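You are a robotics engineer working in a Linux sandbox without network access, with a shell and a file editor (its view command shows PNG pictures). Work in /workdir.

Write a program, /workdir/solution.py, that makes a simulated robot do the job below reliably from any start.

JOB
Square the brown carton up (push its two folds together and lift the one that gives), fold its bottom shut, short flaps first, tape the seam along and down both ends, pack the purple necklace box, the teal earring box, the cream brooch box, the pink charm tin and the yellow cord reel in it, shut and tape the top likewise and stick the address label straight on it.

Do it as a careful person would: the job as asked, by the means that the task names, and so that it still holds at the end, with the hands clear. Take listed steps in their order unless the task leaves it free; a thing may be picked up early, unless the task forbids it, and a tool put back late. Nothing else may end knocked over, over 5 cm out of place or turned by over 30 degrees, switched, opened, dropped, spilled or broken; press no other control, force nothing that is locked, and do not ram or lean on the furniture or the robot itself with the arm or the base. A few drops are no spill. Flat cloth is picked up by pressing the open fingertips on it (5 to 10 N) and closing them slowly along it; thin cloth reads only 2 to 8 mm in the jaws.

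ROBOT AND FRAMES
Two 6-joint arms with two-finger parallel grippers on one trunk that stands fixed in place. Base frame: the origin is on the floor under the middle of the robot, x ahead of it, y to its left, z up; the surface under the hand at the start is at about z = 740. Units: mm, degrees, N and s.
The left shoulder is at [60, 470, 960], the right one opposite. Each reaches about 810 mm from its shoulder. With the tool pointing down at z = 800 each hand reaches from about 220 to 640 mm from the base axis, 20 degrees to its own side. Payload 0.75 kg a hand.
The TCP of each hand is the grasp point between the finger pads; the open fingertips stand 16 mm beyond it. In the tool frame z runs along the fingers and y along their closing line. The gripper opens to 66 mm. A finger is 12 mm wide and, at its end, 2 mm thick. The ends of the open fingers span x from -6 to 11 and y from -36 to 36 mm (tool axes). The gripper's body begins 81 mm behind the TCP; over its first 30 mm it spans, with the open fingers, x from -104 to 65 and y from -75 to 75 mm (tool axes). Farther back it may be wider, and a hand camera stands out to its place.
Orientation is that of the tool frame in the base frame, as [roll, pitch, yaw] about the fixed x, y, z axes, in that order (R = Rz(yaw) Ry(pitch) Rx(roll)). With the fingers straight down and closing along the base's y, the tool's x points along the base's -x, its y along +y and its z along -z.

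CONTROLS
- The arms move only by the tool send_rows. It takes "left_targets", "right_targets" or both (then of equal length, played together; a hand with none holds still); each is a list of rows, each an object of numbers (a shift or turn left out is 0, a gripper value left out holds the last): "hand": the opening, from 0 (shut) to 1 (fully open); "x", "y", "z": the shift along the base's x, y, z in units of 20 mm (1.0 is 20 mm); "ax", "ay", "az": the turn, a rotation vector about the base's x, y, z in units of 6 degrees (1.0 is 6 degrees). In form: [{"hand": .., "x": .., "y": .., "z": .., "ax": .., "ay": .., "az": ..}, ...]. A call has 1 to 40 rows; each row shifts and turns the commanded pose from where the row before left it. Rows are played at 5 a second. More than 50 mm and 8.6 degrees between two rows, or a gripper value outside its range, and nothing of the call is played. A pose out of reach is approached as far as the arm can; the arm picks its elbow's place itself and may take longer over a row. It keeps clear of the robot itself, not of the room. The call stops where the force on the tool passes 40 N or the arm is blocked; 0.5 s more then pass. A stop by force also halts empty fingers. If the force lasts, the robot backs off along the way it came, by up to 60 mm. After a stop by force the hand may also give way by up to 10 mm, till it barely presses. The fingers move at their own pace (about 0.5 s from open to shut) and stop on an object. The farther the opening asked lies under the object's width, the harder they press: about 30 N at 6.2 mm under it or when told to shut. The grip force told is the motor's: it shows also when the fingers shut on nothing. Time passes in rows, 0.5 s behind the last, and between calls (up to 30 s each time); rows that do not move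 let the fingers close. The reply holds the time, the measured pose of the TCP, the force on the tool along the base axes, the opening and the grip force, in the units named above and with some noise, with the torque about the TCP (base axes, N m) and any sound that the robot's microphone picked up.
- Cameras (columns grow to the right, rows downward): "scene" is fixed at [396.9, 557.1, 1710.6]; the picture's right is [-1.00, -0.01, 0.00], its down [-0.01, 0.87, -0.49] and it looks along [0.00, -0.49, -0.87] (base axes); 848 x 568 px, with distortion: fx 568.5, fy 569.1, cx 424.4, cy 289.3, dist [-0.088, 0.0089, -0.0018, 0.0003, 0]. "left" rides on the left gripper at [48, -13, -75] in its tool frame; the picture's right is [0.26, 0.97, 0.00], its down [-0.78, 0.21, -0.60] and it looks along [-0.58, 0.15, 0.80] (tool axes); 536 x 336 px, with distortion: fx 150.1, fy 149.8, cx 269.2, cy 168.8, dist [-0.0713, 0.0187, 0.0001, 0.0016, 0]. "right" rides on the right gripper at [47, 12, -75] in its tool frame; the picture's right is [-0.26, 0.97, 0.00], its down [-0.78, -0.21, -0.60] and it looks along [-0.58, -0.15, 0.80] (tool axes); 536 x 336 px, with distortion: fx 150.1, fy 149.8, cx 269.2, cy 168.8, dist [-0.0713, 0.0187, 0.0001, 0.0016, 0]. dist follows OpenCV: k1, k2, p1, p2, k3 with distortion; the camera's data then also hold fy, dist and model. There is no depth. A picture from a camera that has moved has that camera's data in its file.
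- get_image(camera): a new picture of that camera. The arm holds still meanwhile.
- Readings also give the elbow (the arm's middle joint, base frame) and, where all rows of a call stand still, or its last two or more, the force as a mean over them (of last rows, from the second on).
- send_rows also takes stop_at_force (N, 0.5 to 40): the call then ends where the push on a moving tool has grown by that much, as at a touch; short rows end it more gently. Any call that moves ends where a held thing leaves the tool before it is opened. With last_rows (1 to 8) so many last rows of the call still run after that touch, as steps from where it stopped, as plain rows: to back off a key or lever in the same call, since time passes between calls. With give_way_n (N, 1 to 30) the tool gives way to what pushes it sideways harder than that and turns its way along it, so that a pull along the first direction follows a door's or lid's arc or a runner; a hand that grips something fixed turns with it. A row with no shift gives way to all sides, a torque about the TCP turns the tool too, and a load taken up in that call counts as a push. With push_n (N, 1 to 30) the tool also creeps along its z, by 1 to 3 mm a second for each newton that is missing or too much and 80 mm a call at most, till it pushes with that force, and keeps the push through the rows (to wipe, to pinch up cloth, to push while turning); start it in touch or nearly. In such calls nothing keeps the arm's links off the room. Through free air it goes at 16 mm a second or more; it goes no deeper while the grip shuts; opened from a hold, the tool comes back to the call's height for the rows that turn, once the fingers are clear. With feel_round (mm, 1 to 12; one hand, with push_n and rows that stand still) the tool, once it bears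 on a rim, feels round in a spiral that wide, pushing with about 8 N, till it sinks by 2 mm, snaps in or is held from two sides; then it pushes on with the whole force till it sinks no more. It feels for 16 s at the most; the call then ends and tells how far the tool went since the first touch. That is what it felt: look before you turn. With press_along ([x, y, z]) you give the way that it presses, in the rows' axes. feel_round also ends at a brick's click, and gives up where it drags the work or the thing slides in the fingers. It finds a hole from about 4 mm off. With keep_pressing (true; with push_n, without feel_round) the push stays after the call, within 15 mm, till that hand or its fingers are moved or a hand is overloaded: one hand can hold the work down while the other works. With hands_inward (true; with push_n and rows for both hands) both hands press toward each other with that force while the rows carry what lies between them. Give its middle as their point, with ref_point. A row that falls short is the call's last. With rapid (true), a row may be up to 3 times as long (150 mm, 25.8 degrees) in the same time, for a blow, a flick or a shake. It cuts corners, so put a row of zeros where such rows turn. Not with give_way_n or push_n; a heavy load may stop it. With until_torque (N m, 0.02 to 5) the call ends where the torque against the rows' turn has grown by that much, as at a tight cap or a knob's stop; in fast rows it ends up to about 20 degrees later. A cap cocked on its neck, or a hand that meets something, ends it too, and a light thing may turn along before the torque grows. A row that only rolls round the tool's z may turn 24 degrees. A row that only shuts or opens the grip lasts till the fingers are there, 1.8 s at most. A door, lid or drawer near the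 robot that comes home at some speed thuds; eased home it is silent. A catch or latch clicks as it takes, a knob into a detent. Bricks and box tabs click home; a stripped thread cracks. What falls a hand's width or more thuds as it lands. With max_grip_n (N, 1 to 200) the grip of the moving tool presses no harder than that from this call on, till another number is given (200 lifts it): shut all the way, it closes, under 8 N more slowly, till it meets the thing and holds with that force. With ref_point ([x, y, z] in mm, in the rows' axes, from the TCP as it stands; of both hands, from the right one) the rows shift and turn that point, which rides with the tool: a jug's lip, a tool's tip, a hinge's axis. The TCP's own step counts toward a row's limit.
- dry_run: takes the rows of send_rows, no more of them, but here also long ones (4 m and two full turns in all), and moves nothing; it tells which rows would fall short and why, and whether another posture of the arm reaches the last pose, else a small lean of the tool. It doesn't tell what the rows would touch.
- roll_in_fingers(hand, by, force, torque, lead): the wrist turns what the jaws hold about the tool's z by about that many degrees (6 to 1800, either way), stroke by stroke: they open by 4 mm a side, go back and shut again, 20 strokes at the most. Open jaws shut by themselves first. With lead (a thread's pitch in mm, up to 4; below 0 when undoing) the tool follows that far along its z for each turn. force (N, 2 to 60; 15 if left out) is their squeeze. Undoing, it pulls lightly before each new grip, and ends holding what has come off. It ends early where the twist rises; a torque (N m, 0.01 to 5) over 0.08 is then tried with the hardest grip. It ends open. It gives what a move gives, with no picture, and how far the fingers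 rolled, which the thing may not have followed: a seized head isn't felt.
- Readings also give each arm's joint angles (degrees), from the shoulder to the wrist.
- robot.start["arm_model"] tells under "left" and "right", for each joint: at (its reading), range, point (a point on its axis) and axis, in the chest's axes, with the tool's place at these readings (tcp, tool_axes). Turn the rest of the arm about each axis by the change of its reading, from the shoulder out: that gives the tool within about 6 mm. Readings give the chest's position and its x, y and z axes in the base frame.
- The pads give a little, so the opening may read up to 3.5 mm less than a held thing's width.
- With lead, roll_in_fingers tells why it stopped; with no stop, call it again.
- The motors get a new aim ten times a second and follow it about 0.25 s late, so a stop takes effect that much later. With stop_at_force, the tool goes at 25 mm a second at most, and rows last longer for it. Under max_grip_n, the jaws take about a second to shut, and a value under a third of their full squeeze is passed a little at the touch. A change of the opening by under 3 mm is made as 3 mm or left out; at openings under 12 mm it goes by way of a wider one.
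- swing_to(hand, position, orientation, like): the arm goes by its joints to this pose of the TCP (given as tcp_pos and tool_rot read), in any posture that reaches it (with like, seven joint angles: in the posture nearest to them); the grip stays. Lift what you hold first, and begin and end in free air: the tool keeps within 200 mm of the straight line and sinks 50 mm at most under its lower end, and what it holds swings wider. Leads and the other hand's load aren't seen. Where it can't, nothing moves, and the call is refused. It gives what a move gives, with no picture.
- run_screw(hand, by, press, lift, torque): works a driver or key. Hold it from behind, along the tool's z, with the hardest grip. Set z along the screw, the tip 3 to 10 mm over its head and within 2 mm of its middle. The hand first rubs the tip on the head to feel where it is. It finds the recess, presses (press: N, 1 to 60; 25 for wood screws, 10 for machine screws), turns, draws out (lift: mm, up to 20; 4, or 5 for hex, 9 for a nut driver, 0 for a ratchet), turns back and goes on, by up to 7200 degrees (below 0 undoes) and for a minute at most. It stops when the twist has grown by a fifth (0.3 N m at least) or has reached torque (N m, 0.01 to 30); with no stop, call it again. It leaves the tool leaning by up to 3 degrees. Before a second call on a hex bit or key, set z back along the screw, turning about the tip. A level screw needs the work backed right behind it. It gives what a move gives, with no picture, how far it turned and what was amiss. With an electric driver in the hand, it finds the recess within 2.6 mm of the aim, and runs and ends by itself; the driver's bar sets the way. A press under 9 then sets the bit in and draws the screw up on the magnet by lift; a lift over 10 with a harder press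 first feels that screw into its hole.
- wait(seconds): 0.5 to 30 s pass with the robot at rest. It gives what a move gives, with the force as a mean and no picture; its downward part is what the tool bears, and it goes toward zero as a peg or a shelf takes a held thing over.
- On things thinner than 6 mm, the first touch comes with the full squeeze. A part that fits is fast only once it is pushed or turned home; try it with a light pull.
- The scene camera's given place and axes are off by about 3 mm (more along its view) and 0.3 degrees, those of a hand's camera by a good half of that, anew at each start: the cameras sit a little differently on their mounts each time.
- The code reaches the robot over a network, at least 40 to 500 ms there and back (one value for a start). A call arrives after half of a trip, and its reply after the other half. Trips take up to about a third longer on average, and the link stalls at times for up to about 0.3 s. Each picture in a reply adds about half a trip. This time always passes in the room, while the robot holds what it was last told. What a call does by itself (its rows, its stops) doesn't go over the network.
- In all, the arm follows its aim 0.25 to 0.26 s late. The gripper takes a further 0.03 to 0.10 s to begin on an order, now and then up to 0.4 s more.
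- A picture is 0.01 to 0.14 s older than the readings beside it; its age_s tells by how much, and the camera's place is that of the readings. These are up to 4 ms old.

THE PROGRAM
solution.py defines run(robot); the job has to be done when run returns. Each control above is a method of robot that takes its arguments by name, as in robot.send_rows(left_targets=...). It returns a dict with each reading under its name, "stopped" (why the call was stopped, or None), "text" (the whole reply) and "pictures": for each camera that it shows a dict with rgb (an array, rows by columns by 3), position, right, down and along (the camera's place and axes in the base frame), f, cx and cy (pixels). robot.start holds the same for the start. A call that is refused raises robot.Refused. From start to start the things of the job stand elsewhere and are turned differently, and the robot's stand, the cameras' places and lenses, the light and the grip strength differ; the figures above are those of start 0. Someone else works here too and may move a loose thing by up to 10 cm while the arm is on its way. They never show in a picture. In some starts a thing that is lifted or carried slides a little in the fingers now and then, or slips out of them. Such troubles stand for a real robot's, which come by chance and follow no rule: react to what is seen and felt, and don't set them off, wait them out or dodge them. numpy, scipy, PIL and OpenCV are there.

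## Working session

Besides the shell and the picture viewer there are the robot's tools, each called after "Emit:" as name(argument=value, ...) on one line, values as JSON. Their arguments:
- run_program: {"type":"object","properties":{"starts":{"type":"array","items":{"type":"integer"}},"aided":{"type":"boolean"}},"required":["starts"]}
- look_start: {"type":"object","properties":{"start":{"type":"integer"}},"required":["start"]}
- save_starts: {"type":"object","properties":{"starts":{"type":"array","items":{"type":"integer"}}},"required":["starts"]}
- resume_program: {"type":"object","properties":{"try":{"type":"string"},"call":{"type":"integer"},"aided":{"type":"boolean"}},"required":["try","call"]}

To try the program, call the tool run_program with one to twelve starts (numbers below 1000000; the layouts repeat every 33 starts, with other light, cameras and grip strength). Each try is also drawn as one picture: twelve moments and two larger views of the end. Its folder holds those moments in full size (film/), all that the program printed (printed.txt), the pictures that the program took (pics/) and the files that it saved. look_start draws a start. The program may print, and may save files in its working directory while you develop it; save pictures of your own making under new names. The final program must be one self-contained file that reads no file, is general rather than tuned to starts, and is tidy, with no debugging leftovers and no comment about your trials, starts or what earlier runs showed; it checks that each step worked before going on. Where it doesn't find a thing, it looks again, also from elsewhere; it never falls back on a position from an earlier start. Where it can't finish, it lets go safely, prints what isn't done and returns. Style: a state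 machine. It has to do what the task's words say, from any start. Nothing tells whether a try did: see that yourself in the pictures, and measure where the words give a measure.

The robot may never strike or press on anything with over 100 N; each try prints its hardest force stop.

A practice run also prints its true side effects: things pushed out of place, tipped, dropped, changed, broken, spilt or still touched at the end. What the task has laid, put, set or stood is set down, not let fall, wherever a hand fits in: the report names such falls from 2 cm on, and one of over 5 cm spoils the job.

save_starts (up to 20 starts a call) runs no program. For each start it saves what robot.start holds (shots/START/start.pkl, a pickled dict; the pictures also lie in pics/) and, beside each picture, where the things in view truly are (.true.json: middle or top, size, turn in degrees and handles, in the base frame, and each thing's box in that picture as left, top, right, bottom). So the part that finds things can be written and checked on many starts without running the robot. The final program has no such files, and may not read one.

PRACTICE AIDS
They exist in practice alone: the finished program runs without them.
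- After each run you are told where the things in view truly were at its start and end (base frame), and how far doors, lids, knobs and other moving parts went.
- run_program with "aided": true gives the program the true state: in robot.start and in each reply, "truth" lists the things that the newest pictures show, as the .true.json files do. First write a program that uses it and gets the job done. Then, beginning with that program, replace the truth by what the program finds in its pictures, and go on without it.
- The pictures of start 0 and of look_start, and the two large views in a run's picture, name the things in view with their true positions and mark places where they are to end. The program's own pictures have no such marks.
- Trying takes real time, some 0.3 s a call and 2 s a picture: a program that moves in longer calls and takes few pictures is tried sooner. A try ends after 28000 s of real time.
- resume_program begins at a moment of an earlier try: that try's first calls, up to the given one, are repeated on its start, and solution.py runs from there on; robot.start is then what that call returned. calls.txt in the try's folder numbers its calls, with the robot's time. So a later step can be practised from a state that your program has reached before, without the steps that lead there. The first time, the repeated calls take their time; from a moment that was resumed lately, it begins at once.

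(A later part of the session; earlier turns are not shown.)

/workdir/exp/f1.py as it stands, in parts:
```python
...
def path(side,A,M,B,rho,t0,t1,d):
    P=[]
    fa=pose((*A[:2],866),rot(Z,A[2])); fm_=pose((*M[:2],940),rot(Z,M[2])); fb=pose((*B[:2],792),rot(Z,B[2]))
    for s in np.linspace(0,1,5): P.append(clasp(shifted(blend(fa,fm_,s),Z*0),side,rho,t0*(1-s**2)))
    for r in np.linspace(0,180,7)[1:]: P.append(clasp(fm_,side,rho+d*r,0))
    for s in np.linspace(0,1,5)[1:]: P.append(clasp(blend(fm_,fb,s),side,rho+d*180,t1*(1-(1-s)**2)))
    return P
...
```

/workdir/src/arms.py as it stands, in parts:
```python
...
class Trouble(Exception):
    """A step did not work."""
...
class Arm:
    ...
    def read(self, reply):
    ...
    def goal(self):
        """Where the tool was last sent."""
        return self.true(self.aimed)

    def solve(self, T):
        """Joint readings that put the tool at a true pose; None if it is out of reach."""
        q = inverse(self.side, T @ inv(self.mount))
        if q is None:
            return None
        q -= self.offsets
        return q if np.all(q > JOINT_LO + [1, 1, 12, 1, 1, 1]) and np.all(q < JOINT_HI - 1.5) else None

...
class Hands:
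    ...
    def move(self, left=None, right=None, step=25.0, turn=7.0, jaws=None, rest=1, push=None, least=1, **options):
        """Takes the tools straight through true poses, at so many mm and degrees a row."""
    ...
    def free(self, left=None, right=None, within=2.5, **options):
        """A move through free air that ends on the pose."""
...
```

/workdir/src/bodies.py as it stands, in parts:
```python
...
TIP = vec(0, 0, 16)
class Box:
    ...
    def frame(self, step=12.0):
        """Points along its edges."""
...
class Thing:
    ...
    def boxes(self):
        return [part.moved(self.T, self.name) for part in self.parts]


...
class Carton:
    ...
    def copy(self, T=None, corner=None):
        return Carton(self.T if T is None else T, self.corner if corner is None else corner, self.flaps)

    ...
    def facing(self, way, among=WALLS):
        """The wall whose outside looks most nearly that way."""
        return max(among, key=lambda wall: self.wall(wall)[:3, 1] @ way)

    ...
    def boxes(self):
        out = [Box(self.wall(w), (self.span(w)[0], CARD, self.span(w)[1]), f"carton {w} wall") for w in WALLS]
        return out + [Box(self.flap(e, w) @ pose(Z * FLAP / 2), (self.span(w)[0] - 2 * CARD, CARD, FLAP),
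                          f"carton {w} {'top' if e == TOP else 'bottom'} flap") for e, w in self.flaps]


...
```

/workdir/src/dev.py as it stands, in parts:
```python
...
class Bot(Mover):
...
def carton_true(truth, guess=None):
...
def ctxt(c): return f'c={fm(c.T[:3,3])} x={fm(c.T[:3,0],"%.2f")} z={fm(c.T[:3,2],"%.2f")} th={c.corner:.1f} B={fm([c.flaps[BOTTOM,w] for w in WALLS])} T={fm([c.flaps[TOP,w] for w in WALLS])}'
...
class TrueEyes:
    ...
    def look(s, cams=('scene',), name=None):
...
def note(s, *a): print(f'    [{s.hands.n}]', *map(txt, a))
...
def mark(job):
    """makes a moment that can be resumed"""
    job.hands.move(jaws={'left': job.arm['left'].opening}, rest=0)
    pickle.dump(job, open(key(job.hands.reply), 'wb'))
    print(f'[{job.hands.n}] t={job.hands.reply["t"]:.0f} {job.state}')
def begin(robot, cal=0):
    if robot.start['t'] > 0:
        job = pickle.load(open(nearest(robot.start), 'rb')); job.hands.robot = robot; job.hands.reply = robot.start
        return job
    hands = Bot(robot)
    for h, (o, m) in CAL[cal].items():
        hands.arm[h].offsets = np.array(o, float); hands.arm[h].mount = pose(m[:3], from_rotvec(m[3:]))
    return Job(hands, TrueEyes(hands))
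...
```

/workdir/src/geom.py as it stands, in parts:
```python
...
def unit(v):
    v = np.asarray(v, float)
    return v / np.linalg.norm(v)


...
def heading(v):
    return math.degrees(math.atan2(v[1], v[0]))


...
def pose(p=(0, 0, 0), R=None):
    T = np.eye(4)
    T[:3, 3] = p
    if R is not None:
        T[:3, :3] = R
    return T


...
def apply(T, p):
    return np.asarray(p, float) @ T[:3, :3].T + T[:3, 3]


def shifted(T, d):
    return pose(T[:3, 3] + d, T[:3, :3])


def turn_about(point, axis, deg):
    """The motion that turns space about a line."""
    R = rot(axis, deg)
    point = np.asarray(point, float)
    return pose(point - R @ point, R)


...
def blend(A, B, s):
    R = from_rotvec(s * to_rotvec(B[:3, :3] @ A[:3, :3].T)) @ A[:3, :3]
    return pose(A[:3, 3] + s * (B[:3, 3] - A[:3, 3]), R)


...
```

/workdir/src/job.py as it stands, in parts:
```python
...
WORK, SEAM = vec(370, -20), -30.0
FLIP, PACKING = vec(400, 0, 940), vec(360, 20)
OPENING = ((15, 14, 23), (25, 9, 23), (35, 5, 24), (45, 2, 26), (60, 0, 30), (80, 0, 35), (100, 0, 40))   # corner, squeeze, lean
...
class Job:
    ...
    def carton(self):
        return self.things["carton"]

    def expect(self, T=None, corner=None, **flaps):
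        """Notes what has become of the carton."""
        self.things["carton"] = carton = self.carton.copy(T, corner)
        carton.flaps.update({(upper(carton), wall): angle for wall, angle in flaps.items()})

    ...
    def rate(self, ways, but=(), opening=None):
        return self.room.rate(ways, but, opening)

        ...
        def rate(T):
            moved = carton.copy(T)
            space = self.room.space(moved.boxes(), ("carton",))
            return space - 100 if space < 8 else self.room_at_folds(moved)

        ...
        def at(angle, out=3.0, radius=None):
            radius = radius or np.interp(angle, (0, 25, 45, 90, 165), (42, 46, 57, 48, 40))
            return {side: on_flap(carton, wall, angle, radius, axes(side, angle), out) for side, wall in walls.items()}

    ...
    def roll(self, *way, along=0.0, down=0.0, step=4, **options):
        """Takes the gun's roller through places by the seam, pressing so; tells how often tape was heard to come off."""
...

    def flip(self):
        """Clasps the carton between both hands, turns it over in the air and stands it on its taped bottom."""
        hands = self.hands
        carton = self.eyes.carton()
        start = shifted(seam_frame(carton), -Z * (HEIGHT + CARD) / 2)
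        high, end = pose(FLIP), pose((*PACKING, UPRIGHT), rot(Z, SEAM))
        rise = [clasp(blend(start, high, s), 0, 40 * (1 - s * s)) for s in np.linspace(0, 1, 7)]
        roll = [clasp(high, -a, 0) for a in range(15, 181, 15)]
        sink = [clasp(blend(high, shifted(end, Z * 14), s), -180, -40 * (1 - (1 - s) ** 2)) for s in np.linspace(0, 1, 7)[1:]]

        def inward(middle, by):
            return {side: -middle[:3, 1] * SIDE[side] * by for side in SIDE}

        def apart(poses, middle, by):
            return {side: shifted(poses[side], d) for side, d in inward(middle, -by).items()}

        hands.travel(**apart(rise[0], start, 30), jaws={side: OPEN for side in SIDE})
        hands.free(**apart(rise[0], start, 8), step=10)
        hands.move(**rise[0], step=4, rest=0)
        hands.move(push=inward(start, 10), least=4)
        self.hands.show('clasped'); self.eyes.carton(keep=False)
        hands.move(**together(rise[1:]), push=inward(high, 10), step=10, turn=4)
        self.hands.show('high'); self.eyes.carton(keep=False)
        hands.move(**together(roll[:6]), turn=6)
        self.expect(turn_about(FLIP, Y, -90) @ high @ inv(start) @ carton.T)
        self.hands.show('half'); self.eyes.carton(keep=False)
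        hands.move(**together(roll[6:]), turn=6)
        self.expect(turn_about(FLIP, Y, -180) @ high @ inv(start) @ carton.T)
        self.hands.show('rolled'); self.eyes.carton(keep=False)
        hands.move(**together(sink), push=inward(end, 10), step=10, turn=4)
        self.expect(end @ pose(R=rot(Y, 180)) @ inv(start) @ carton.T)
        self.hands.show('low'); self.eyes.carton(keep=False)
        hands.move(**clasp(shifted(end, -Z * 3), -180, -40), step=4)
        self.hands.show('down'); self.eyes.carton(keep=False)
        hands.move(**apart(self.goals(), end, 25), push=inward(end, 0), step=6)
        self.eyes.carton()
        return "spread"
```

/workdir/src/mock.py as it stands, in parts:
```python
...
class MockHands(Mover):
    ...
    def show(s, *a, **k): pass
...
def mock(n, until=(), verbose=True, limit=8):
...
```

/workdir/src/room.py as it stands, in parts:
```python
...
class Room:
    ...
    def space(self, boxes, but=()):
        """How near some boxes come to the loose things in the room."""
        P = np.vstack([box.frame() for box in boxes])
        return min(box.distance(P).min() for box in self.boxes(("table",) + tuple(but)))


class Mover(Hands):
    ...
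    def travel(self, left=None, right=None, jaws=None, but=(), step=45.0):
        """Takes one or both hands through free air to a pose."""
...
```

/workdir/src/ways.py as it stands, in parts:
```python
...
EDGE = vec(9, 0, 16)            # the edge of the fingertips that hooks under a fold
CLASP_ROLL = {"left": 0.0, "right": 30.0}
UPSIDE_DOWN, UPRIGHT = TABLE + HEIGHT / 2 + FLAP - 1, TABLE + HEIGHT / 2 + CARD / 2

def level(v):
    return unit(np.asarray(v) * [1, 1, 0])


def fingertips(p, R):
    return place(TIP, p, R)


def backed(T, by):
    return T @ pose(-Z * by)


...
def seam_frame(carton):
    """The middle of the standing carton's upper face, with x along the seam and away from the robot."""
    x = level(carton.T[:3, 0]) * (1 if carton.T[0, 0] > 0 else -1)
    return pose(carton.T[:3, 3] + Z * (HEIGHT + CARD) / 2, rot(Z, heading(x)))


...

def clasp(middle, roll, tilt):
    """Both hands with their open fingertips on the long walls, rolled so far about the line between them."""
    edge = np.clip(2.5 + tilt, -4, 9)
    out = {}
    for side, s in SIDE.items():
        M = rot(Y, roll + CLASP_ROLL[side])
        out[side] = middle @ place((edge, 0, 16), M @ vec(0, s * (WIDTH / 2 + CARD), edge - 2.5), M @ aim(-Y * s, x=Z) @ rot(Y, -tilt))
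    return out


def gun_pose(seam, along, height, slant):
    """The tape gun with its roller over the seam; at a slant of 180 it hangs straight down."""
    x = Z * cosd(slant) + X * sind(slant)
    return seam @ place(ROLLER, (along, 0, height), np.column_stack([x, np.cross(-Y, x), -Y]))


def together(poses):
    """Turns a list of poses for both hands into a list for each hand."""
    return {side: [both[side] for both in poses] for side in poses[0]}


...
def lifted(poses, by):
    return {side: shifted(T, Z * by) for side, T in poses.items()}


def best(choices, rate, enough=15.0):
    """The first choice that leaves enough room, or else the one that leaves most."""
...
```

View /workdir/v/m.png

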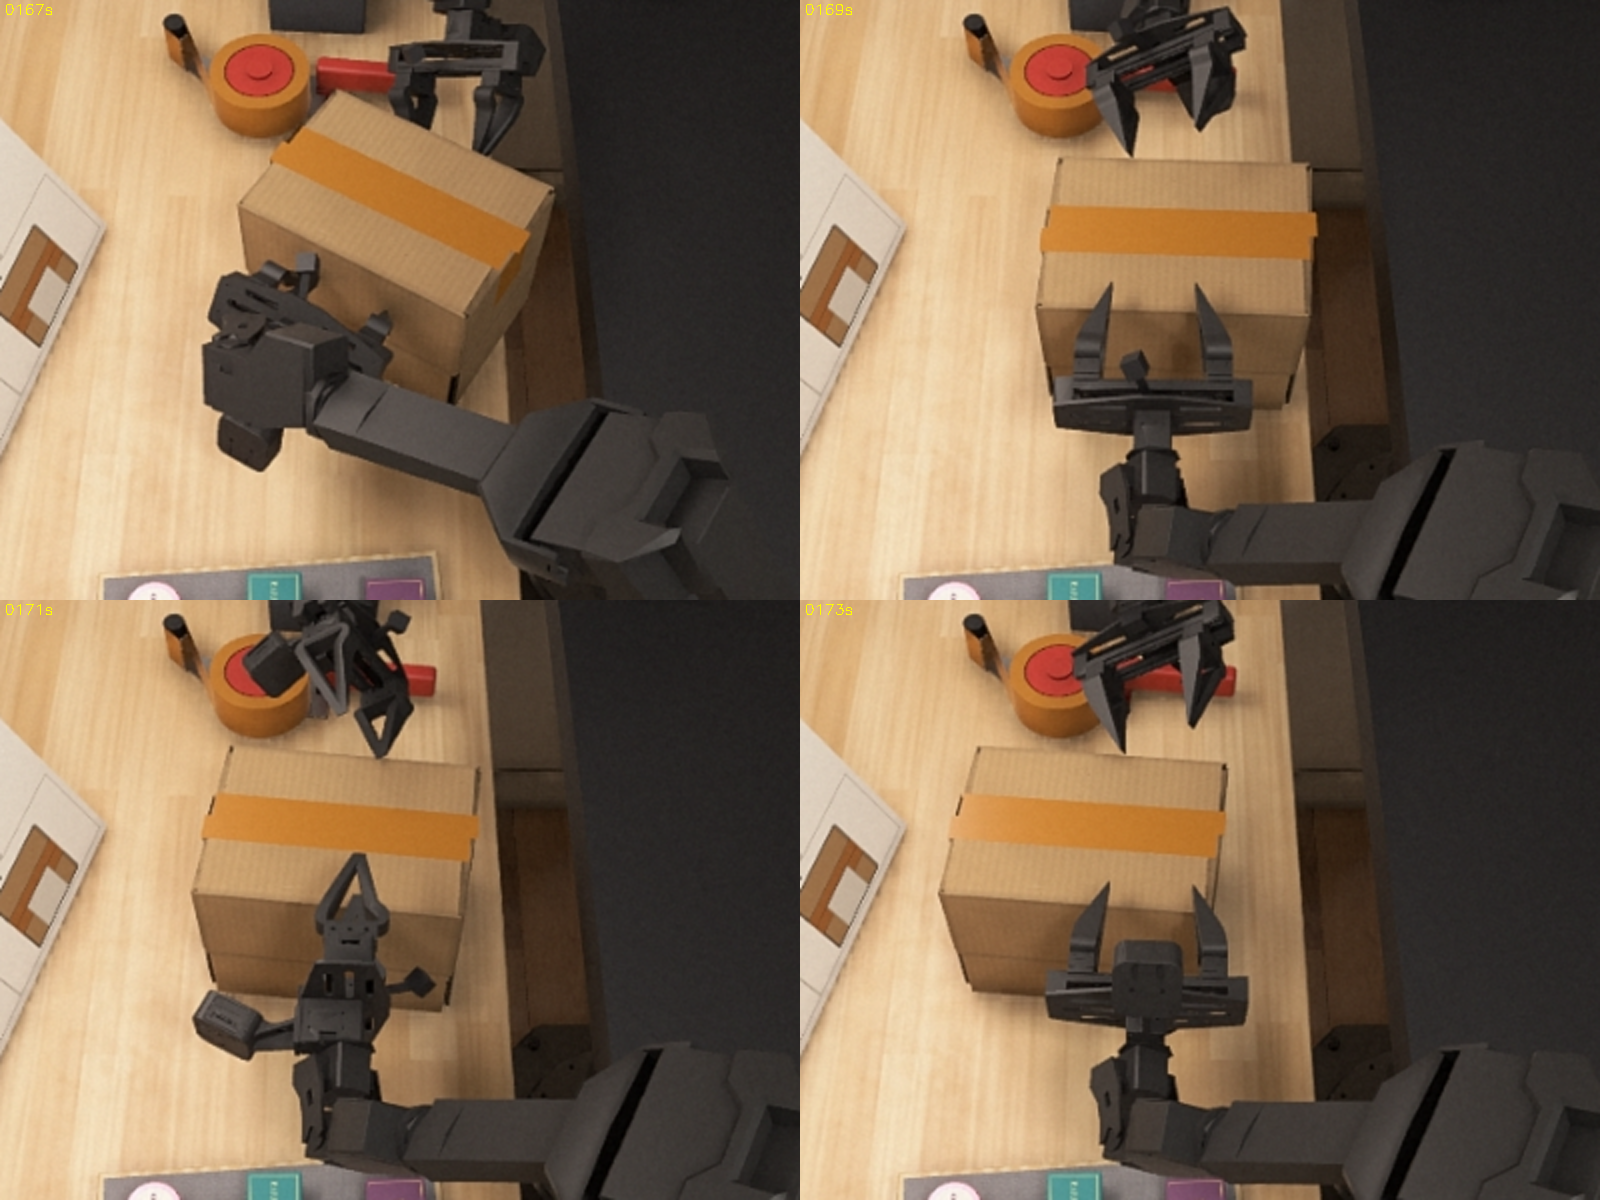

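```bash
cd /workdir/src; python3 - <<'E'
s=open('job.py').read()
a=s.index("        hands.move(push=inward(start, 10), least=4)")
b=s.index("        hands.move(**together(roll[:6]), turn=6)")
s=s[:a]+'''        for f in (5, 10, 16):
            hands.move(push=inward(start, f), least=3, rest=2)
            self.hands.show('clasped')
        hands.move(**lifted(rise[0], 10), step=4)
        self.hands.show('lift'); self.eyes.carton(keep=False)
        for k in (1, 3, 5):
            hands.move(**together(rise[k:k+2]), push=inward(blend(start, high, (k+1)/6), 16), step=10, turn=4)
            self.hands.show('high'); self.eyes.carton(keep=False)
'''+s[b:]
s=s.replace("push=inward(end, 10)","push=inward(end, 16)")
s=s.replace('''        hands.move(**together(sink)''','''        if self.eyes.carton(keep=False).T[2, 2] < 0.5: raise Trouble('no')
        hands.move(**together(sink)''')
open('job.py','w').write(s)
E
```

```text
(no output)
```

Emit:
resume_program(try="074_start0", call=159, aided=true)

```text
start 0: the program ran to its end; ended at 395 s after 22 calls; force stops 0; side effects: order carton back is still touched; picture: runs/076_start0/film.png
truly, at the start (base frame, mm): brown carton middle [484.0, 89.0, 742.0], turned -87.0 degrees; purple necklace box middle [355.0, 327.0, 765.0], turned 92.0 degrees; teal earring box middle [459.0, 288.0, 767.0], turned 92.0 degrees; cream brooch box middle [451.0, 381.0, 766.0], turned 92.0 degrees; pink charm tin middle [558.0, 296.0, 768.0], turned 95.0 degrees; yellow cord reel middle [551.0, 390.0, 769.0], turned 95.0 degrees; address label middle [405.0, -452.0, 815.0], turned -93.0 degrees; brown carton back bottom flap middle [402.0, -65.0, 751.0], turned to 0.0 degrees (shut 90.0, open 0.0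); brown carton back wall middle [491.0, -61.0, 751.0], turned to 178.0 degrees (shut 90.0, open 0.0); brown carton front bottom flap middle [396.0, 85.0, 742.0], turned to 0.0 degrees (shut 90.0, open 0.0); brown carton left bottom flap middle [398.0, 120.0, 748.0], turned to 0.0 degrees (shut 90.0, open 0.0); brown carton back top flap middle [580.0, -57.0, 751.0], turned to 0.0 degrees (shut 90.0, open 0.0); brown carton left wall middle [483.0, 124.0, 748.0], turned to 2.0 degrees (shut 90.0, open 0.0); red tape gun middle [450.0, -293.0, 769.0], turned -3.0 degrees; grey project board middle [460.0, 336.0, 745.0], turned 95.0 degrees; brown carton front top flap middle [573.0, 92.0, 742.0], turned to 0.0 degrees (shut 90.0, open 0.0)
truly, at the end (base frame, mm): brown carton middle [416.0, -71.0, 863.0], turned -2.0 degrees; purple necklace box middle [355.0, 327.0, 765.0], turned 92.0 degrees; brown carton inside top [418.0, -7.0, 925.0], turned -2.0 degrees; teal earring box middle [459.0, 288.0, 767.0], turned 92.0 degrees; cream brooch box middle [451.0, 381.0, 766.0], turned 92.0 degrees; pink charm tin middle [558.0, 296.0, 768.0], turned 95.0 degrees; yellow cord reel middle [551.0, 390.0, 769.0], turned 95.0 degrees; address label middle [405.0, -452.0, 815.0], turned -93.0 degrees; brown carton front bottom flap middle [417.0, -46.0, 921.0], turned to 90.3 degrees (shut 90.0, open 0.0); brown carton back wall middle [428.0, 78.0, 900.0], turned to 92.6 degrees (shut 90.0, open 0.0); brown carton back bottom flap middle [426.0, 28.0, 940.0], turned to 90.3 degrees (shut 90.0, open 0.0); brown carton left bottom flap middle [348.0, -6.0, 923.0], turned to 95.2 degrees (shut 90.0, open 0.0); brown carton left wall middle [310.0, 8.0, 882.0], turned to 87.4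 degrees (shut 90.0, open 0.0); brown carton right bottom flap middle [495.0, -9.0, 925.0], turned to 93.2 degrees (shut 90.0, open 0.0); brown carton back top flap middle [429.0, 99.0, 814.0], turned to 0.9 degrees (shut 90.0, open 0.0); brown carton left top flap middle [311.0, 29.0, 799.0], turned to -0.0 degrees (shut 90.0, open 0.0)
truly, parts that move: brown carton back bottom flap turns from 90 (shut) to 0 (open) degrees: 0 at the start, 0 to 90.4 on the way, 90.3 at the end; brown carton back wall turns from 90 (shut) to 0 (open) degrees: 178 at the start, 92.6 to 178 on the way, 92.6 at the end; brown carton front bottom flap turns from 90 (shut) to 0 (open) degrees: 0 at the start, 0 to 90.4 on the way, 90.3 at the end; brown carton left bottom flap turns from 90 (shut) to 0 (open) degrees: 0 at the start, 0 to 95.3 on the way, 95.2 at the end; brown carton back top flap turns from 90 (shut) to 0 (open) degrees: 0 at the start, 0 to 1.7 on the way, 0.9 at the end; brown carton left wall turns from 90 (shut) to 0 (open) degrees: 2 at the start, 2 to 87.4 on the way, 87.4 at the end; brown carton front top flap turns from 90 (shut) to 0 (open) degrees: 0 at the start, 0 to 0.5 on the way, 0.2 at the end; brown carton right wall turns from 90 (shut) to 0 (open) degrees: 87.4 at the start, 87.4 to 87.4 on the way, 87.4 at the end
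    [160]  c=359,-29,867 x=-0.86,0.51,-0.00 z=0.00,0.00,-1.00 th=87.4 B=90,95,90,93 T=0,0,0,0 off 1/0
  [166] clasped | L p=402,52,873 e=-5,-3,-3 r=0,1,-0 F=-12,11,2 j=66 | R p=315,-114,875 e=1,1,0 r=-0,0,0 F=-7,-8,2 j=66
  [167] clasped | L p=402,52,873 e=-6,-2,-4 r=0,1,-0 F=-7,13,2 j=66 | R p=316,-114,876 e=2,1,0 r=-0,0,-0 F=-6,-9,3 j=66
  [168] clasped | L p=402,52,872 e=-5,-3,-4 r=1,1,-0 F=-7,20,2 j=66 | R p=316,-113,876 e=2,1,1 r=-0,-0,0 F=-10,-14,4 j=66
  [169] lift | L p=404,50,888 e=-4,-5,1 r=-0,0,-0 F=5,12,-8 j=66 | R p=315,-114,886 e=1,1,1 r=0,0,-0 F=-2,-9,-10 j=66
    [170]  c=356,-32,866 x=-0.86,0.50,-0.00 z=0.00,-0.00,-1.00 th=87.4 B=90,95,90,93 T=0,0,1,0 off 5/0
  [171] high | L p=402,67,899 e=-4,-5,-0 r=0,-0,-1 F=20,-0,-4 j=66 | R p=342,-111,898 e=-1,0,-0 r=0,1,-0 F=-14,-16,4 j=66
    [172]  c=351,-15,867 x=-0.94,0.35,-0.00 z=0.00,0.00,-1.00 th=87.4 B=90,95,90,93 T=0,0,1,0 off 15/10
  [173] high | L p=399,80,922 e=-5,-5,2 r=-0,0,-1 F=15,1,-5 j=66 | R p=370,-103,918 e=-1,2,-1 r=0,1,0 F=-13,-15,4 j=66
    [174]  c=343,-0,874 x=-0.99,0.17,0.00 z=0.02,0.10,-0.99 th=87.4 B=90,95,90,93 T=0,0,1,0 off 33/21
  [175] high | L p=398,92,937 e=-2,-2,-1 r=-0,-0,-1 F=4,7,5 j=66 | R p=397,-93,938 e=-1,1,-0 r=-0,-0,0 F=-10,-15,5 j=66
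    [176]  c=356,3,892 x=-1.00,-0.00,-0.04 z=0.04,0.06,-1.00 th=87.4 B=90,95,90,93 T=0,0,1,0 off 41/31
  [177] half | L p=398,92,937 e=-5,-3,-3 r=1,1,-1 F=-12,18,5 j=66 | R p=399,-89,950 e=-3,5,11 r=1,1,1 F=-2,-13,8 j=65
    [178]  c=380,4,874 x=-1.00,0.06,0.00 z=0.01,0.12,-0.99 th=87.4 B=90,95,90,93 T=0,0,1,0 off 69/90
  [179] rolled | L p=391,86,945 e=-9,-9,3 r=-0,-0,-2 F=4,-0,-8 j=66 | R p=391,-84,943 e=-11,10,1 r=-0,0,2 F=11,5,-10 j=66
    [180]  c=422,3,882 x=-1.00,0.04,0.00 z=0.01,0.24,-0.97 th=87.4 B=90,95,90,93 T=0,-0,1,0 off 63/180
    [181]  c=422,3,882 x=-1.00,0.04,0.00 z=0.01,0.24,-0.97 th=87.4 B=90,95,90,93 T=0,-0,1,0 off 63/180
Traceback (most recent call last):
  File "/workdir/src/dev.py", line 126, in drive
    job.state = getattr(job, job.state)(); mark(job)
                ~~~~~~~~~~~~~~~~~~~~~~~^^
  File "/workdir/src/job.py", line 412, in flip
    if self.eyes.carton(keep=False).T[2, 2] < 0.5: raise Trouble('no')
                                                   ^^^^^^^^^^^^^^^^^^^
arms.Trouble: no
```

```bash
cd /workdir; cat > solution.py <<'E'
import sys; sys.path[:0]=['/workdir/src','/workdir/exp']
from dev import *
import ways
def run(robot):
    j=begin(robot); h=j.hands
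    first=True
    for tilt,force,jaws,roll in ((40,16,66,0),(20,16,66,0),(0,16,66,0),(20,16,0,0),(20,24,66,0)):
        ways.CLASP_ROLL['right']=roll
        c=j.eyes.carton(); S=shifted(seam_frame(c),-Z*52)
        inward=lambda by:{s:-S[:3,1]*SIDE[s]*by for s in SIDE}
        P=clasp(S,0,tilt); apart=lambda by:{s:shifted(P[s],d) for s,d in inward(-by).items()}
        print('== tilt',tilt,'force',force,'jaws',jaws, j.rate(together([apart(20),P]),('carton',)))
        try:
            if first: h.travel(**apart(25),jaws={s:jaws for s in SIDE}); first=False
            h.free(**apart(10),jaws={s:jaws for s in SIDE},step=10)
            h.move(**P,step=4,rest=0); h.move(push=inward(force),least=5); h.show('in')
            h.move(**lifted(P,20),step=10,rest=0); h.show('up')
            for k in range(2): print('   z',j.eyes.carton(keep=False).T[2,3] if 0 else carton_true(j.eyes.look(),c).T[:3,3],h.reply['t'])
            h.move(**P,step=6); h.move(**apart(20),push=inward(0),step=6)
        except Trouble as e: print(e)
E
```

```text
(no output)
```

Emit:
resume_program(try="074_start0", call=159, aided=true)

```text
start 0: the program ran to its end; ended at 428 s after 51 calls; force stops 0; side effects: none; picture: runs/077_start0/film.png
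truly, at the start (base frame, mm): brown carton middle [484.0, 89.0, 742.0], turned -87.0 degrees; purple necklace box middle [355.0, 327.0, 765.0], turned 92.0 degrees; teal earring box middle [459.0, 288.0, 767.0], turned 92.0 degrees; cream brooch box middle [451.0, 381.0, 766.0], turned 92.0 degrees; pink charm tin middle [558.0, 296.0, 768.0], turned 95.0 degrees; yellow cord reel middle [551.0, 390.0, 769.0], turned 95.0 degrees; address label middle [405.0, -452.0, 815.0], turned -93.0 degrees; brown carton back bottom flap middle [402.0, -65.0, 751.0], turned to 0.0 degrees (shut 90.0, open 0.0); brown carton back wall middle [491.0, -61.0, 751.0], turned to 178.0 degrees (shut 90.0, open 0.0); brown carton front bottom flap middle [396.0, 85.0, 742.0], turned to 0.0 degrees (shut 90.0, open 0.0); brown carton left bottom flap middle [398.0, 120.0, 748.0], turned to 0.0 degrees (shut 90.0, open 0.0); brown carton back top flap middle [580.0, -57.0, 751.0], turned to 0.0 degrees (shut 90.0, open 0.0); brown carton left wall middle [483.0, 124.0, 748.0], turned to 2.0 degrees (shut 90.0, open 0.0); red tape gun middle [450.0, -293.0, 769.0], turned -3.0 degrees; grey project board middle [460.0, 336.0, 745.0], turned 95.0 degrees; brown carton front top flap middle [573.0, 92.0, 742.0], turned to 0.0 degrees (shut 90.0, open 0.0)
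truly, at the end (base frame, mm): brown carton middle [300.0, -120.0, 866.0], turned -31.0 degrees; purple necklace box middle [355.0, 327.0, 765.0], turned 92.0 degrees; brown carton inside top [340.0, -54.0, 911.0], turned -31.0 degrees; teal earring box middle [459.0, 288.0, 767.0], turned 92.0 degrees; cream brooch box middle [451.0, 381.0, 766.0], turned 92.0 degrees; pink charm tin middle [558.0, 296.0, 768.0], turned 95.0 degrees; yellow cord reel middle [551.0, 390.0, 769.0], turned 95.0 degrees; address label middle [405.0, -452.0, 815.0], turned -93.0 degrees; brown carton back wall middle [385.0, 9.0, 866.0], turned to 92.6 degrees (shut 90.0, open 0.0); brown carton front bottom flap middle [320.0, -87.0, 917.0], turned to 90.3 degrees (shut 90.0, open 0.0); brown carton front top flap middle [300.0, -120.0, 778.0], turned to 0.1 degrees (shut 90.0, open 0.0); brown carton back bottom flap middle [365.0, -24.0, 917.0], turned to 90.3 degrees (shut 90.0, open 0.0); brown carton back top flap middle [385.0, 8.0, 778.0], turned to 0.9 degrees (shut 90.0, open 0.0); brown carton left bottom flap middle [279.0, -19.0, 910.0], turned to 95.1 degrees (shut 90.0, open 0.0); brown carton right bottom flap middle [407.0, -92.0, 911.0], turned to 93.2 degrees (shut 90.0, open 0.0); brown carton left wall middle [247.0, 2.0, 866.0], turned to 87.4 degrees (shut 90.0, open 0.0)
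truly, parts that move: brown carton back bottom flap turns from 90 (shut) to 0 (open) degrees: 0 at the start, 0 to 90.4 on the way, 90.3 at the end; brown carton back wall turns from 90 (shut) to 0 (open) degrees: 178 at the start, 92.6 to 178 on the way, 92.6 at the end; brown carton front bottom flap turns from 90 (shut) to 0 (open) degrees: 0 at the start, 0 to 90.4 on the way, 90.3 at the end; brown carton left bottom flap turns from 90 (shut) to 0 (open) degrees: 0 at the start, 0 to 95.3 on the way, 95.1 at the end; brown carton back top flap turns from 90 (shut) to 0 (open) degrees: 0 at the start, 0 to 1.7 on the way, 0.9 at the end; brown carton left wall turns from 90 (shut) to 0 (open) degrees: 2 at the start, 2 to 87.4 on the way, 87.4 at the end; brown carton front top flap turns from 90 (shut) to 0 (open) degrees: 0 at the start, 0 to 0.5 on the way, 0.1 at the end; brown carton right wall turns from 90 (shut) to 0 (open) degrees: 87.4 at the start, 87.4 to 87.4 on the way, 87.4 at the end
    [160]  c=359,-29,867 x=-0.86,0.51,-0.00 z=0.00,0.00,-1.00 th=87.4 B=90,95,90,93 T=0,0,0,0 off 1/0
== tilt 40 force 16 jaws 66 9.922038253975163
  [166] in | L p=404,49,876 e=-4,-6,-1 r=0,-0,-1 F=-1,17,1 j=66 | R p=310,-111,876 e=0,1,-0 r=-0,0,-0 F=-7,-14,4 j=66
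  [167] up | L p=402,50,898 e=-5,-5,2 r=0,-0,-1 F=5,12,-8 j=66 | R p=309,-111,896 e=-1,1,-1 r=-0,1,-0 F=-6,-12,-10 j=66
   z [355.9 -33.9 866.4] 372.7
   z [355.9 -33.9 866.4] 372.7
    [172]  c=355,-36,866 x=-0.86,0.51,-0.00 z=0.00,0.00,-1.00 th=87.4 B=90,95,90,93 T=0,0,1,0 off 9/1
== tilt 20 force 16 jaws 66 3.653992762606009
  [175] in | L p=401,41,869 e=-3,-5,-1 r=-0,-0,-1 F=5,12,2 j=66 | R p=305,-119,869 e=-0,0,-1 r=-0,0,-0 F=-8,-16,4 j=66
  [176] up | L p=401,41,892 e=-4,-5,2 r=-0,-0,-1 F=21,2,-8 j=66 | R p=304,-119,889 e=-1,1,-1 r=-0,-0,-0 F=-2,-3,-14 j=66
   z [352.5 -39.8 866.5] 384.6
   z [352.5 -39.8 866.5] 384.6
    [181]  c=352,-42,866 x=-0.85,0.52,0.00 z=-0.00,0.00,-1.00 th=87.4 B=90,95,90,93 T=0,0,1,0 off 6/1
== tilt 0 force 16 jaws 66 -14.195137972562382
  [185] in | L p=398,36,861 e=-4,-3,-4 r=-0,-0,-1 F=4,15,1 j=66 | R p=302,-122,862 e=-0,1,-2 r=0,1,-0 F=-8,-15,4 j=66
  [186] up | L p=398,37,883 e=-4,-2,-1 r=0,-0,-1 F=24,4,-11 j=66 | R p=302,-121,880 e=-0,2,-4 r=0,0,0 F=-5,-11,-16 j=66
   z [350.5 -42.5 886.6] 397.6
   z [350.5 -42.5 886.6] 397.6
    [191]  c=348,-45,866 x=-0.86,0.51,-0.00 z=0.00,-0.00,-1.00 th=87.4 B=90,95,90,93 T=0,0,1,0 off 5/1
== tilt 20 force 16 jaws 0 4.184424545887623
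  [195] in | L p=393,35,872 e=-4,-4,2 r=0,0,-0 F=8,12,-1 j=0 | R p=299,-127,870 e=0,1,0 r=-0,-0,-0 F=-8,-15,7 j=0
  [196] up | L p=393,34,890 e=-4,-4,-0 r=0,-0,-1 F=21,3,-7 j=0 | R p=298,-126,889 e=-1,2,-1 r=-0,-0,0 F=-3,-5,-15 j=0
   z [346.7 -47.8 866.4] 410.6
   z [346.7 -47.8 866.4] 410.6
    [201]  c=346,-50,866 x=-0.86,0.51,-0.00 z=0.00,-0.00,-1.00 th=87.4 B=90,95,90,93 T=0,0,1,0 off 5/0
== tilt 20 force 24 jaws 66 4.249506292185686
  [205] in | L p=389,30,871 e=-6,-3,1 r=-0,0,-0 F=17,12,-7 j=66 | R p=296,-132,870 e=-1,1,-0 r=-0,-0,0 F=-15,-21,5 j=66
  [206] up | L p=389,30,893 e=-6,-4,3 r=-0,-0,-0 F=21,12,-5 j=66 | R p=296,-131,885 e=-0,1,-5 r=-1,-0,0 F=-5,-12,-17 j=66
   z [344.3 -51.5 870. ] 423.4
   z [344.3 -51.5 870. ] 423.4
```

```bash
cd /workdir
cat > solution.py <<'E'
import sys; sys.path[:0]=['/workdir/src','/workdir/exp']
from dev import *
import ways
def run(robot):
    j=begin(robot); h=j.hands; ways.CLASP_ROLL['right']=0
    first=True; Bot.show=lambda *a:None
    for tilt,yaw,force,jaws in ((0,0,7,66),(4,0,12,66),(9,0,12,66),(-4,0,12,66),(-9,0,12,66),(-20,0,12,66),(0,5,12,66),(0,0,12,20)):
        c=carton_true(j.eyes.look(),j.carton); j.things['carton']=c; S=shifted(seam_frame(c),-Z*(45 if tilt>=0 else 25))
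        inward=lambda by:{s:-S[:3,1]*SIDE[s]*by for s in SIDE}
        P=clasp(S,0,tilt); P={s:turn_about(apply(T,TIP),Z,yaw)@T for s,T in P.items()}
        apart=lambda by:{s:shifted(P[s],d) for s,d in inward(-by).items()}
        if tilt<-15: P={s:turn_about(S[:3,3],S[:3,1],-50)@T for s,T in P.items()}
        r=j.rate(together([apart(20),P]),('carton',))
        try:
            if first: h.travel(**apart(25),jaws={s:jaws for s in SIDE}); first=False
            h.free(**apart(10),jaws={s:jaws for s in SIDE},step=10)
            h.move(**P,step=4,rest=0); h.move(push={s:v*(0.8 if s=='left' else 1.2) for s,v in inward(force).items()},least=5)
            e=sum((j.arm[s].at[:3,3]-j.arm[s].goal[:3,3])@inward(1)[s] for s in SIDE)
            h.move(**lifted(P,20),step=10,rest=6)
            print('== tilt',tilt,'yaw',yaw,'force',force,'jaws',jaws,'room %.0f in %.1f'%(r,e),'z',carton_true(j.eyes.look(),c).T[:3,3])
            h.move(**P,step=6); h.move(**apart(20),push=inward(0),step=6)
        except Trouble as e: print(e)
E
```

```text
(no output)
```

Emit:
resume_program(try="074_start0", call=159, aided=true)

```text
start 0: the program ran to its end; ended at 460 s after 64 calls; force stops 0; side effects: none; picture: runs/078_start0/film.png
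truly, at the start (base frame, mm): brown carton middle [484.0, 89.0, 742.0], turned -87.0 degrees; purple necklace box middle [355.0, 327.0, 765.0], turned 92.0 degrees; teal earring box middle [459.0, 288.0, 767.0], turned 92.0 degrees; cream brooch box middle [451.0, 381.0, 766.0], turned 92.0 degrees; pink charm tin middle [558.0, 296.0, 768.0], turned 95.0 degrees; yellow cord reel middle [551.0, 390.0, 769.0], turned 95.0 degrees; address label middle [405.0, -452.0, 815.0], turned -93.0 degrees; brown carton back bottom flap middle [402.0, -65.0, 751.0], turned to 0.0 degrees (shut 90.0, open 0.0); brown carton back wall middle [491.0, -61.0, 751.0], turned to 178.0 degrees (shut 90.0, open 0.0); brown carton front bottom flap middle [396.0, 85.0, 742.0], turned to 0.0 degrees (shut 90.0, open 0.0); brown carton left bottom flap middle [398.0, 120.0, 748.0], turned to 0.0 degrees (shut 90.0, open 0.0); brown carton back top flap middle [580.0, -57.0, 751.0], turned to 0.0 degrees (shut 90.0, open 0.0); brown carton left wall middle [483.0, 124.0, 748.0], turned to 2.0 degrees (shut 90.0, open 0.0); red tape gun middle [450.0, -293.0, 769.0], turned -3.0 degrees; grey project board middle [460.0, 336.0, 745.0], turned 95.0 degrees; brown carton front top flap middle [573.0, 92.0, 742.0], turned to 0.0 degrees (shut 90.0, open 0.0)
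truly, at the end (base frame, mm): brown carton middle [312.0, -107.0, 866.0], turned -23.0 degrees; purple necklace box middle [355.0, 327.0, 765.0], turned 92.0 degrees; brown carton inside top [342.0, -36.0, 911.0], turned -23.0 degrees; teal earring box middle [459.0, 288.0, 767.0], turned 92.0 degrees; cream brooch box middle [451.0, 381.0, 766.0], turned 92.0 degrees; pink charm tin middle [558.0, 296.0, 768.0], turned 95.0 degrees; yellow cord reel middle [551.0, 390.0, 769.0], turned 95.0 degrees; address label middle [405.0, -452.0, 815.0], turned -93.0 degrees; brown carton back wall middle [378.0, 32.0, 866.0], turned to 92.6 degrees (shut 90.0, open 0.0); brown carton front bottom flap middle [327.0, -72.0, 917.0], turned to 90.2 degrees (shut 90.0, open 0.0); brown carton back bottom flap middle [363.0, -3.0, 917.0], turned to 90.3 degrees (shut 90.0, open 0.0); brown carton front top flap middle [312.0, -107.0, 778.0], turned to 0.1 degrees (shut 90.0, open 0.0); brown carton back top flap middle [378.0, 32.0, 778.0], turned to 0.4 degrees (shut 90.0, open 0.0); brown carton left bottom flap middle [276.0, -10.0, 910.0], turned to 95.0 degrees (shut 90.0, open 0.0); brown carton right bottom flap middle [413.0, -65.0, 911.0], turned to 93.1 degrees (shut 90.0, open 0.0); brown carton left wall middle [242.0, 7.0, 866.0], turned to 87.4 degrees (shut 90.0, open 0.0)
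truly, parts that move: brown carton back bottom flap turns from 90 (shut) to 0 (open) degrees: 0 at the start, 0 to 90.4 on the way, 90.3 at the end; brown carton back wall turns from 90 (shut) to 0 (open) degrees: 178 at the start, 92.6 to 178 on the way, 92.6 at the end; brown carton front bottom flap turns from 90 (shut) to 0 (open) degrees: 0 at the start, 0 to 90.4 on the way, 90.2 at the end; brown carton left bottom flap turns from 90 (shut) to 0 (open) degrees: 0 at the start, 0 to 95.3 on the way, 95 at the end; brown carton back top flap turns from 90 (shut) to 0 (open) degrees: 0 at the start, 0 to 1.7 on the way, 0.4 at the end; brown carton left wall turns from 90 (shut) to 0 (open) degrees: 2 at the start, 2 to 87.4 on the way, 87.4 at the end; brown carton front top flap turns from 90 (shut) to 0 (open) degrees: 0 at the start, -0.1 to 0.7 on the way, 0.1 at the end; brown carton right wall turns from 90 (shut) to 0 (open) degrees: 87.4 at the start, 87.4 to 87.4 on the way, 87.4 at the end
== tilt 0 yaw 0 force 7 jaws 66 room -3 in 4.7 z [359.6 -29.5 888.3]
== tilt 4 yaw 0 force 12 jaws 66 room 4 in 4.8 z [357.  -29.5 885.5]
== tilt 9 yaw 0 force 12 jaws 66 room 4 in 5.7 z [353.1 -30.4 884.6]
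== tilt -4 yaw 0 force 12 jaws 66 room 1 in 5.0 z [351.2 -31.5 886.2]
== tilt -9 yaw 0 force 12 jaws 66 room -13 in 5.4 z [350.5 -33.1 889.3]
the left hand cannot reach [404.  56. 888.]
== tilt 0 yaw 5 force 12 jaws 66 room 9 in 3.9 z [352.5 -34.7 884.2]
== tilt 0 yaw 0 force 12 jaws 20 room 10 in 4.8 z [348.3 -36.6 887.6]
```

```bash
cd /workdir/src
python3 - <<'E'
s=open('ways.py').read()
a=s.index('def clasp('); b=s.index('def gun_pose(')
s=s[:a]+'''def tumble(carton, goal, steps=9, clear=12.0):
    """The carton on its way to a goal, always a little above the table."""
    path = [carton.copy(blend(carton.T, goal, s)) for s in np.linspace(0, 1, steps)]
    lows = [min(box.frame(300)[:, 2].min() for box in step.boxes()) for step in path]
    return [step.copy(shifted(step.T, Z * (TABLE + clear - low))) for step, low in zip(path, lows)]


def clasp(carton, spot, apart=0.0):
    """Both hands with the ends of their fingers on the long walls, at a spot off the walls' middle."""
    out = {}
    for side, s in SIDE.items():
        wall = carton.wall(carton.facing(Y * s, LONG))
        outward = level(wall[:3, 1])
        R = aim(-outward, y=Z * s) @ rot(Y, 6)
        out[side] = fingertips(wall[:3, 3] + spot + outward * (CARD / 2 + apart), R)
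    return out


'''+s[b:]
s=s.replace('''CLASP_ROLL = {"left": 0.0, "right": 30.0}\n''','')
open('ways.py','w').write(s)
s=open('job.py').read()
a=s.index('    def flip(self):')
s=s[:a]+'''    def flip(self):
        """Clasps the carton between both hands and gives it a quarter turn, till it stands on its taped bottom."""
        hands = self.hands
        carton = self.eyes.carton()
        if carton.T[2, 2] > 0.9:
            return "spread"
        last = carton.T[2, 2] > -0.5
        across = level(carton.wall(carton.facing(Y, LONG))[:3, 1])
        spot = Z * 25 + level(carton.T[:3, 2]) * 30 if last else Z * 15
        grips = clasp(carton, spot)

        def carrying(place):
            turned = rot(Z, place[2] + 90 - heading(across)) @ rot(across, -90) @ carton.T[:3, :3]
            path = tumble(carton, pose((*place[:2], 0), turned))
            path.append(tumble(path[-1], path[-1].T, 1, -3)[0])
            return path[-1], [{side: step.T @ inv(carton.T) @ T for side, T in grips.items()} for step in path]

        def rate(place):
            stood, poses = carrying(place)
            away = {side: backed(T, 20) for side, T in poses[-1].items()}
            return min(self.room.space(stood.boxes(), ("carton",)), self.rate(together(poses[::3] + [away]), ("carton",), 40))

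        places = [(PACKING[0], PACKING[1] - y, SEAM) for y in range(0, 90, 10)] if last else [(400, -y, -15) for y in range(0, 90, 15)]
        place, room = best(places, rate, 10)
        self.note(place, room)
        stood, poses = carrying(place)

        def squeeze(poses, force):
            way = unit(poses["right"][:3, 3] - poses["left"][:3, 3])
            return {side: way * SIDE[side] * force for side in SIDE}

        hands.travel(**clasp(carton, spot, 25), jaws={side: 40 for side in SIDE})
        hands.free(**clasp(carton, spot, 8), step=10)
        hands.move(**grips, step=4, rest=0)
        hands.move(push=squeeze(grips, 13), least=5)
        self.hands.show('clasped')
        hands.move(**together(poses[:-1]), push=squeeze(poses[-1], 13), step=10, turn=4)
        self.expect(shifted(stood.T, Z * 3))
        self.hands.show('over'); self.eyes.carton(keep=False)
        hands.move(**poses[-1], step=4)
        hands.move(**{side: backed(T, 20) for side, T in poses[-1].items()}, push=squeeze(grips, 0), step=4)
        return "flip"
'''
s=s.replace("FLIP, PACKING = vec(400, 0, 940), vec(360, 20)","PACKING = vec(360, 20)")
open('job.py','w').write(s)
E
python3 - <<'E'
import sys; sys.path[:0]=['/workdir/src']
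from mock import *
job=mock(0,('flip',),False)
c=job.carton; P=clasp(c,Z*15)
for s in P: print(s,P[s][:3,:3].round(2).tolist())
job.note=print
for k in range(3):
    job.hands.worst={}; print(job.flip(), ctxt(job.carton), {k:round(v) for k,v in job.hands.worst.items() if v<25})
E
```

```text
0 fetch_gun {'gun r': -10} 
left [[0.91, 0.0, -0.41], [-0.41, 0.0, -0.91], [0.0, 1.0, 0.0]]
right [[0.81, 0.0, 0.59], [-0.59, 0.0, 0.81], [0.0, -1.0, 0.0]]
(400, 0, -15) -1000.0Traceback (most recent call last):
  File "<stdin>", line 8, in <module>
  File "/workdir/src/job.py", line 410, in flip
    hands.travel(**clasp(carton, spot, 25), jaws={side: 40 for side in SIDE})
    ~~~~~~~~~~~~^^^^^^^^^^^^^^^^^^^^^^^^^^^^^^^^^^^^^^^^^^^^^^^^^^^^^^^^^^^^^
  File "/workdir/src/room.py", line 151, in travel
    raise Trouble("a hand cannot reach its place")
arms.Trouble: a hand cannot reach its place
```

```bash
cd /workdir/src; sed -i 's/R = aim(-outward, y=Z \* s) @ rot(Y, 6)/R = aim(-outward, y=-Z * s) @ rot(Y, 6)/' ways.py
cat > /tmp/t.py <<'E'
import sys; sys.path[:0]=['/workdir/src']
from mock import *
job=mock(0,('flip',),False)
c=job.carton; P=clasp(c,Z*15)
for s in P: print(s,P[s][:3,:3].round(2).tolist(), job.arm[s].solve(P[s]))
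job.note=print
for k in range(3):
    job.hands.worst={}; print(job.flip(), ctxt(job.carton), {k:round(v) for k,v in job.hands.worst.items() if v<25})
E
python3 /tmp/t.py
```

```text
0 fetch_gun {'gun r': -10} 
left [[-0.81, 0.0, -0.59], [0.59, 0.0, -0.81], [0.0, -1.0, 0.0]] [ 27.4  60.9  64.3  85.   97.  -35.4]
right [[-0.91, 0.0, 0.41], [0.41, 0.0, 0.91], [0.0, 1.0, 0.0]] [ 45.3  33.3 138.  159.1  82.  -86.9]
(400, 0, -15) 1.3314057249748998
flip c=400,0,854 x=0.00,0.00,-1.00 z=0.97,-0.26,0.00 th=90.0 B=90,90,90,90 T=0,0,0,0 {'ease l': 6, 'platform l': 20, 'wall l': 20, 'easel l': 20, 'necklace box l': 20, 'earring box l': 20, 'brooch box l': 20, 'charm tin l': 20, 'cord reel l': 20, 'label l': 20, 'feeder l': 20, 'gun l': 20, 'board l': 20, 'ease r': 1, 'platform r': 20, 'wall r': 20, 'easel r': 20, 'necklace box r': 20, 'earring box r': 20, 'brooch box r': 20, 'charm tin r': 20, 'cord reel r': 20, 'label r': 20, 'feeder r': 20, 'gun r': 20, 'board r': 20}
(360.0, 20.0, -30.0) -1000.0Traceback (most recent call last):
  File "/tmp/t.py", line 8, in <module>
    job.hands.worst={}; print(job.flip(), ctxt(job.carton), {k:round(v) for k,v in job.hands.worst.items() if v<25})
                              ~~~~~~~~^^
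  File "/workdir/src/job.py", line 415, in flip
    hands.move(**together(poses[:-1]), push=squeeze(poses[-1], 13), step=10, turn=4)
    ~~~~~~~~~~^^^^^^^^^^^^^^^^^^^^^^^^^^^^^^^^^^^^^^^^^^^^^^^^^^^^^^^^^^^^^^^^^^^^^^
  File "/workdir/src/arms.py", line 177, in move
    raise Trouble(f"the {s} hand cannot reach {np.round(T[:3, 3])}")
arms.Trouble: the right hand cannot reach [304. -56. 864.]
```

```bash
cd /workdir/src; python3 - <<'E'
s=open('ways.py').read()
s=s.replace("@ rot(Y, 6)","@ rot(Y, 25)").replace("out[side] = fingertips(wall[:3, 3] + spot + outward * (CARD / 2 + apart), R)","out[side] = place((-4, 0, 16), wall[:3, 3] + spot + outward * (CARD / 2 + apart), R)")
open('ways.py','w').write(s)
E
sed -i 's/if v<25/if v<20/' /tmp/t.py; python3 /tmp/t.py
```

```text
0 fetch_gun {'gun r': -10} 
left [[-0.57, 0.0, -0.82], [0.82, 0.0, -0.57], [0.0, -1.0, 0.0]] None
right [[-1.0, 0.0, 0.09], [0.09, 0.0, 1.0], [0.0, 1.0, 0.0]] [ 34.   35.1 129.9 128.   80.7 -78.3]
(400, 0, -15) -1000.0Traceback (most recent call last):
  File "/tmp/t.py", line 8, in <module>
    job.hands.worst={}; print(job.flip(), ctxt(job.carton), {k:round(v) for k,v in job.hands.worst.items() if v<20})
                              ~~~~~~~~^^
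  File "/workdir/src/job.py", line 410, in flip
    hands.travel(**clasp(carton, spot, 25), jaws={side: 40 for side in SIDE})
    ~~~~~~~~~~~~^^^^^^^^^^^^^^^^^^^^^^^^^^^^^^^^^^^^^^^^^^^^^^^^^^^^^^^^^^^^^
  File "/workdir/src/room.py", line 151, in travel
    raise Trouble("a hand cannot reach its place")
arms.Trouble: a hand cannot reach its place
```

```bash
cd /workdir/src; python3 - <<'E'
s=open('ways.py').read()
s=s.replace("@ rot(Y, 25)","@ rot(Y, tilts[side])").replace("def clasp(carton, spot, apart=0.0)","def clasp(carton, spot, tilts, apart=0.0)")
open('ways.py','w').write(s)
s=open('job.py').read()
s=s.replace("grips = clasp(carton, spot)","tilts = {'left': 20 if last else 0, 'right': 30}\n        grips = clasp(carton, spot, tilts)").replace("clasp(carton, spot, 25)","clasp(carton, spot, tilts, 25)").replace("clasp(carton, spot, 8)","clasp(carton, spot, tilts, 8)").replace("(400, -y, -15)","(400, -y, -5)")
open('job.py','w').write(s)
E
sed -i '/clasp/d; /in P/d' /tmp/t.py; python3 /tmp/t.py
cat > /workdir/solution.py <<'E'
import sys; sys.path[:0]=['/workdir/src','/workdir/exp']
from dev import *
def run(robot):
    j=begin(robot)
    for k in range(2): j.flip(); mark(j)
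    j.eyes.carton()
E
```

```text
0 fetch_gun {'gun r': -10} 
(400, 0, -5) 12.504733543703068
flip c=400,0,854 x=0.00,-0.00,-1.00 z=1.00,-0.09,0.00 th=90.0 B=90,90,90,90 T=0,0,0,0 {'ease l': 10}
(360.0, 20.0, -30.0) -1000.0Traceback (most recent call last):
  File "/tmp/t.py", line 6, in <module>
    job.hands.worst={}; print(job.flip(), ctxt(job.carton), {k:round(v) for k,v in job.hands.worst.items() if v<20})
                              ~~~~~~~~^^
  File "/workdir/src/job.py", line 416, in flip
    hands.move(**together(poses[:-1]), push=squeeze(poses[-1], 13), step=10, turn=4)
    ~~~~~~~~~~^^^^^^^^^^^^^^^^^^^^^^^^^^^^^^^^^^^^^^^^^^^^^^^^^^^^^^^^^^^^^^^^^^^^^^
  File "/workdir/src/arms.py", line 177, in move
    raise Trouble(f"the {s} hand cannot reach {np.round(T[:3, 3])}")
arms.Trouble: the right hand cannot reach [295. -51. 846.]
```

```bash
cd /workdir/src; python3 - <<'E'
s=open('job.py').read()
s=s.replace("[(PACKING[0], PACKING[1] - y, SEAM) for y in range(0, 90, 10)]","[(PACKING[0] + 10, PACKING[1] - y, seam) for y in range(0, 90, 10) for seam in (-20, -10, 0)]")
open('job.py','w').write(s)
E
python3 /tmp/t.py
```

```text
0 fetch_gun {'gun r': -10} 
(400, 0, -5) 12.504733543703068
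flip c=400,0,854 x=0.00,-0.00,-1.00 z=1.00,-0.09,0.00 th=90.0 B=90,90,90,90 T=0,0,0,0 {'ease l': 10}
(370.0, 20.0, -10) 12.928732830852951
flip c=370,20,792 x=0.98,-0.17,0.00 z=-0.00,0.00,1.00 th=90.0 B=90,90,90,90 T=0,0,0,0 {'ease l': 11, 'ease r': 13, 'gun r': 16}
spread c=370,20,792 x=0.98,-0.17,0.00 z=-0.00,0.00,1.00 th=90.0 B=90,90,90,90 T=0,0,0,0 {}
```

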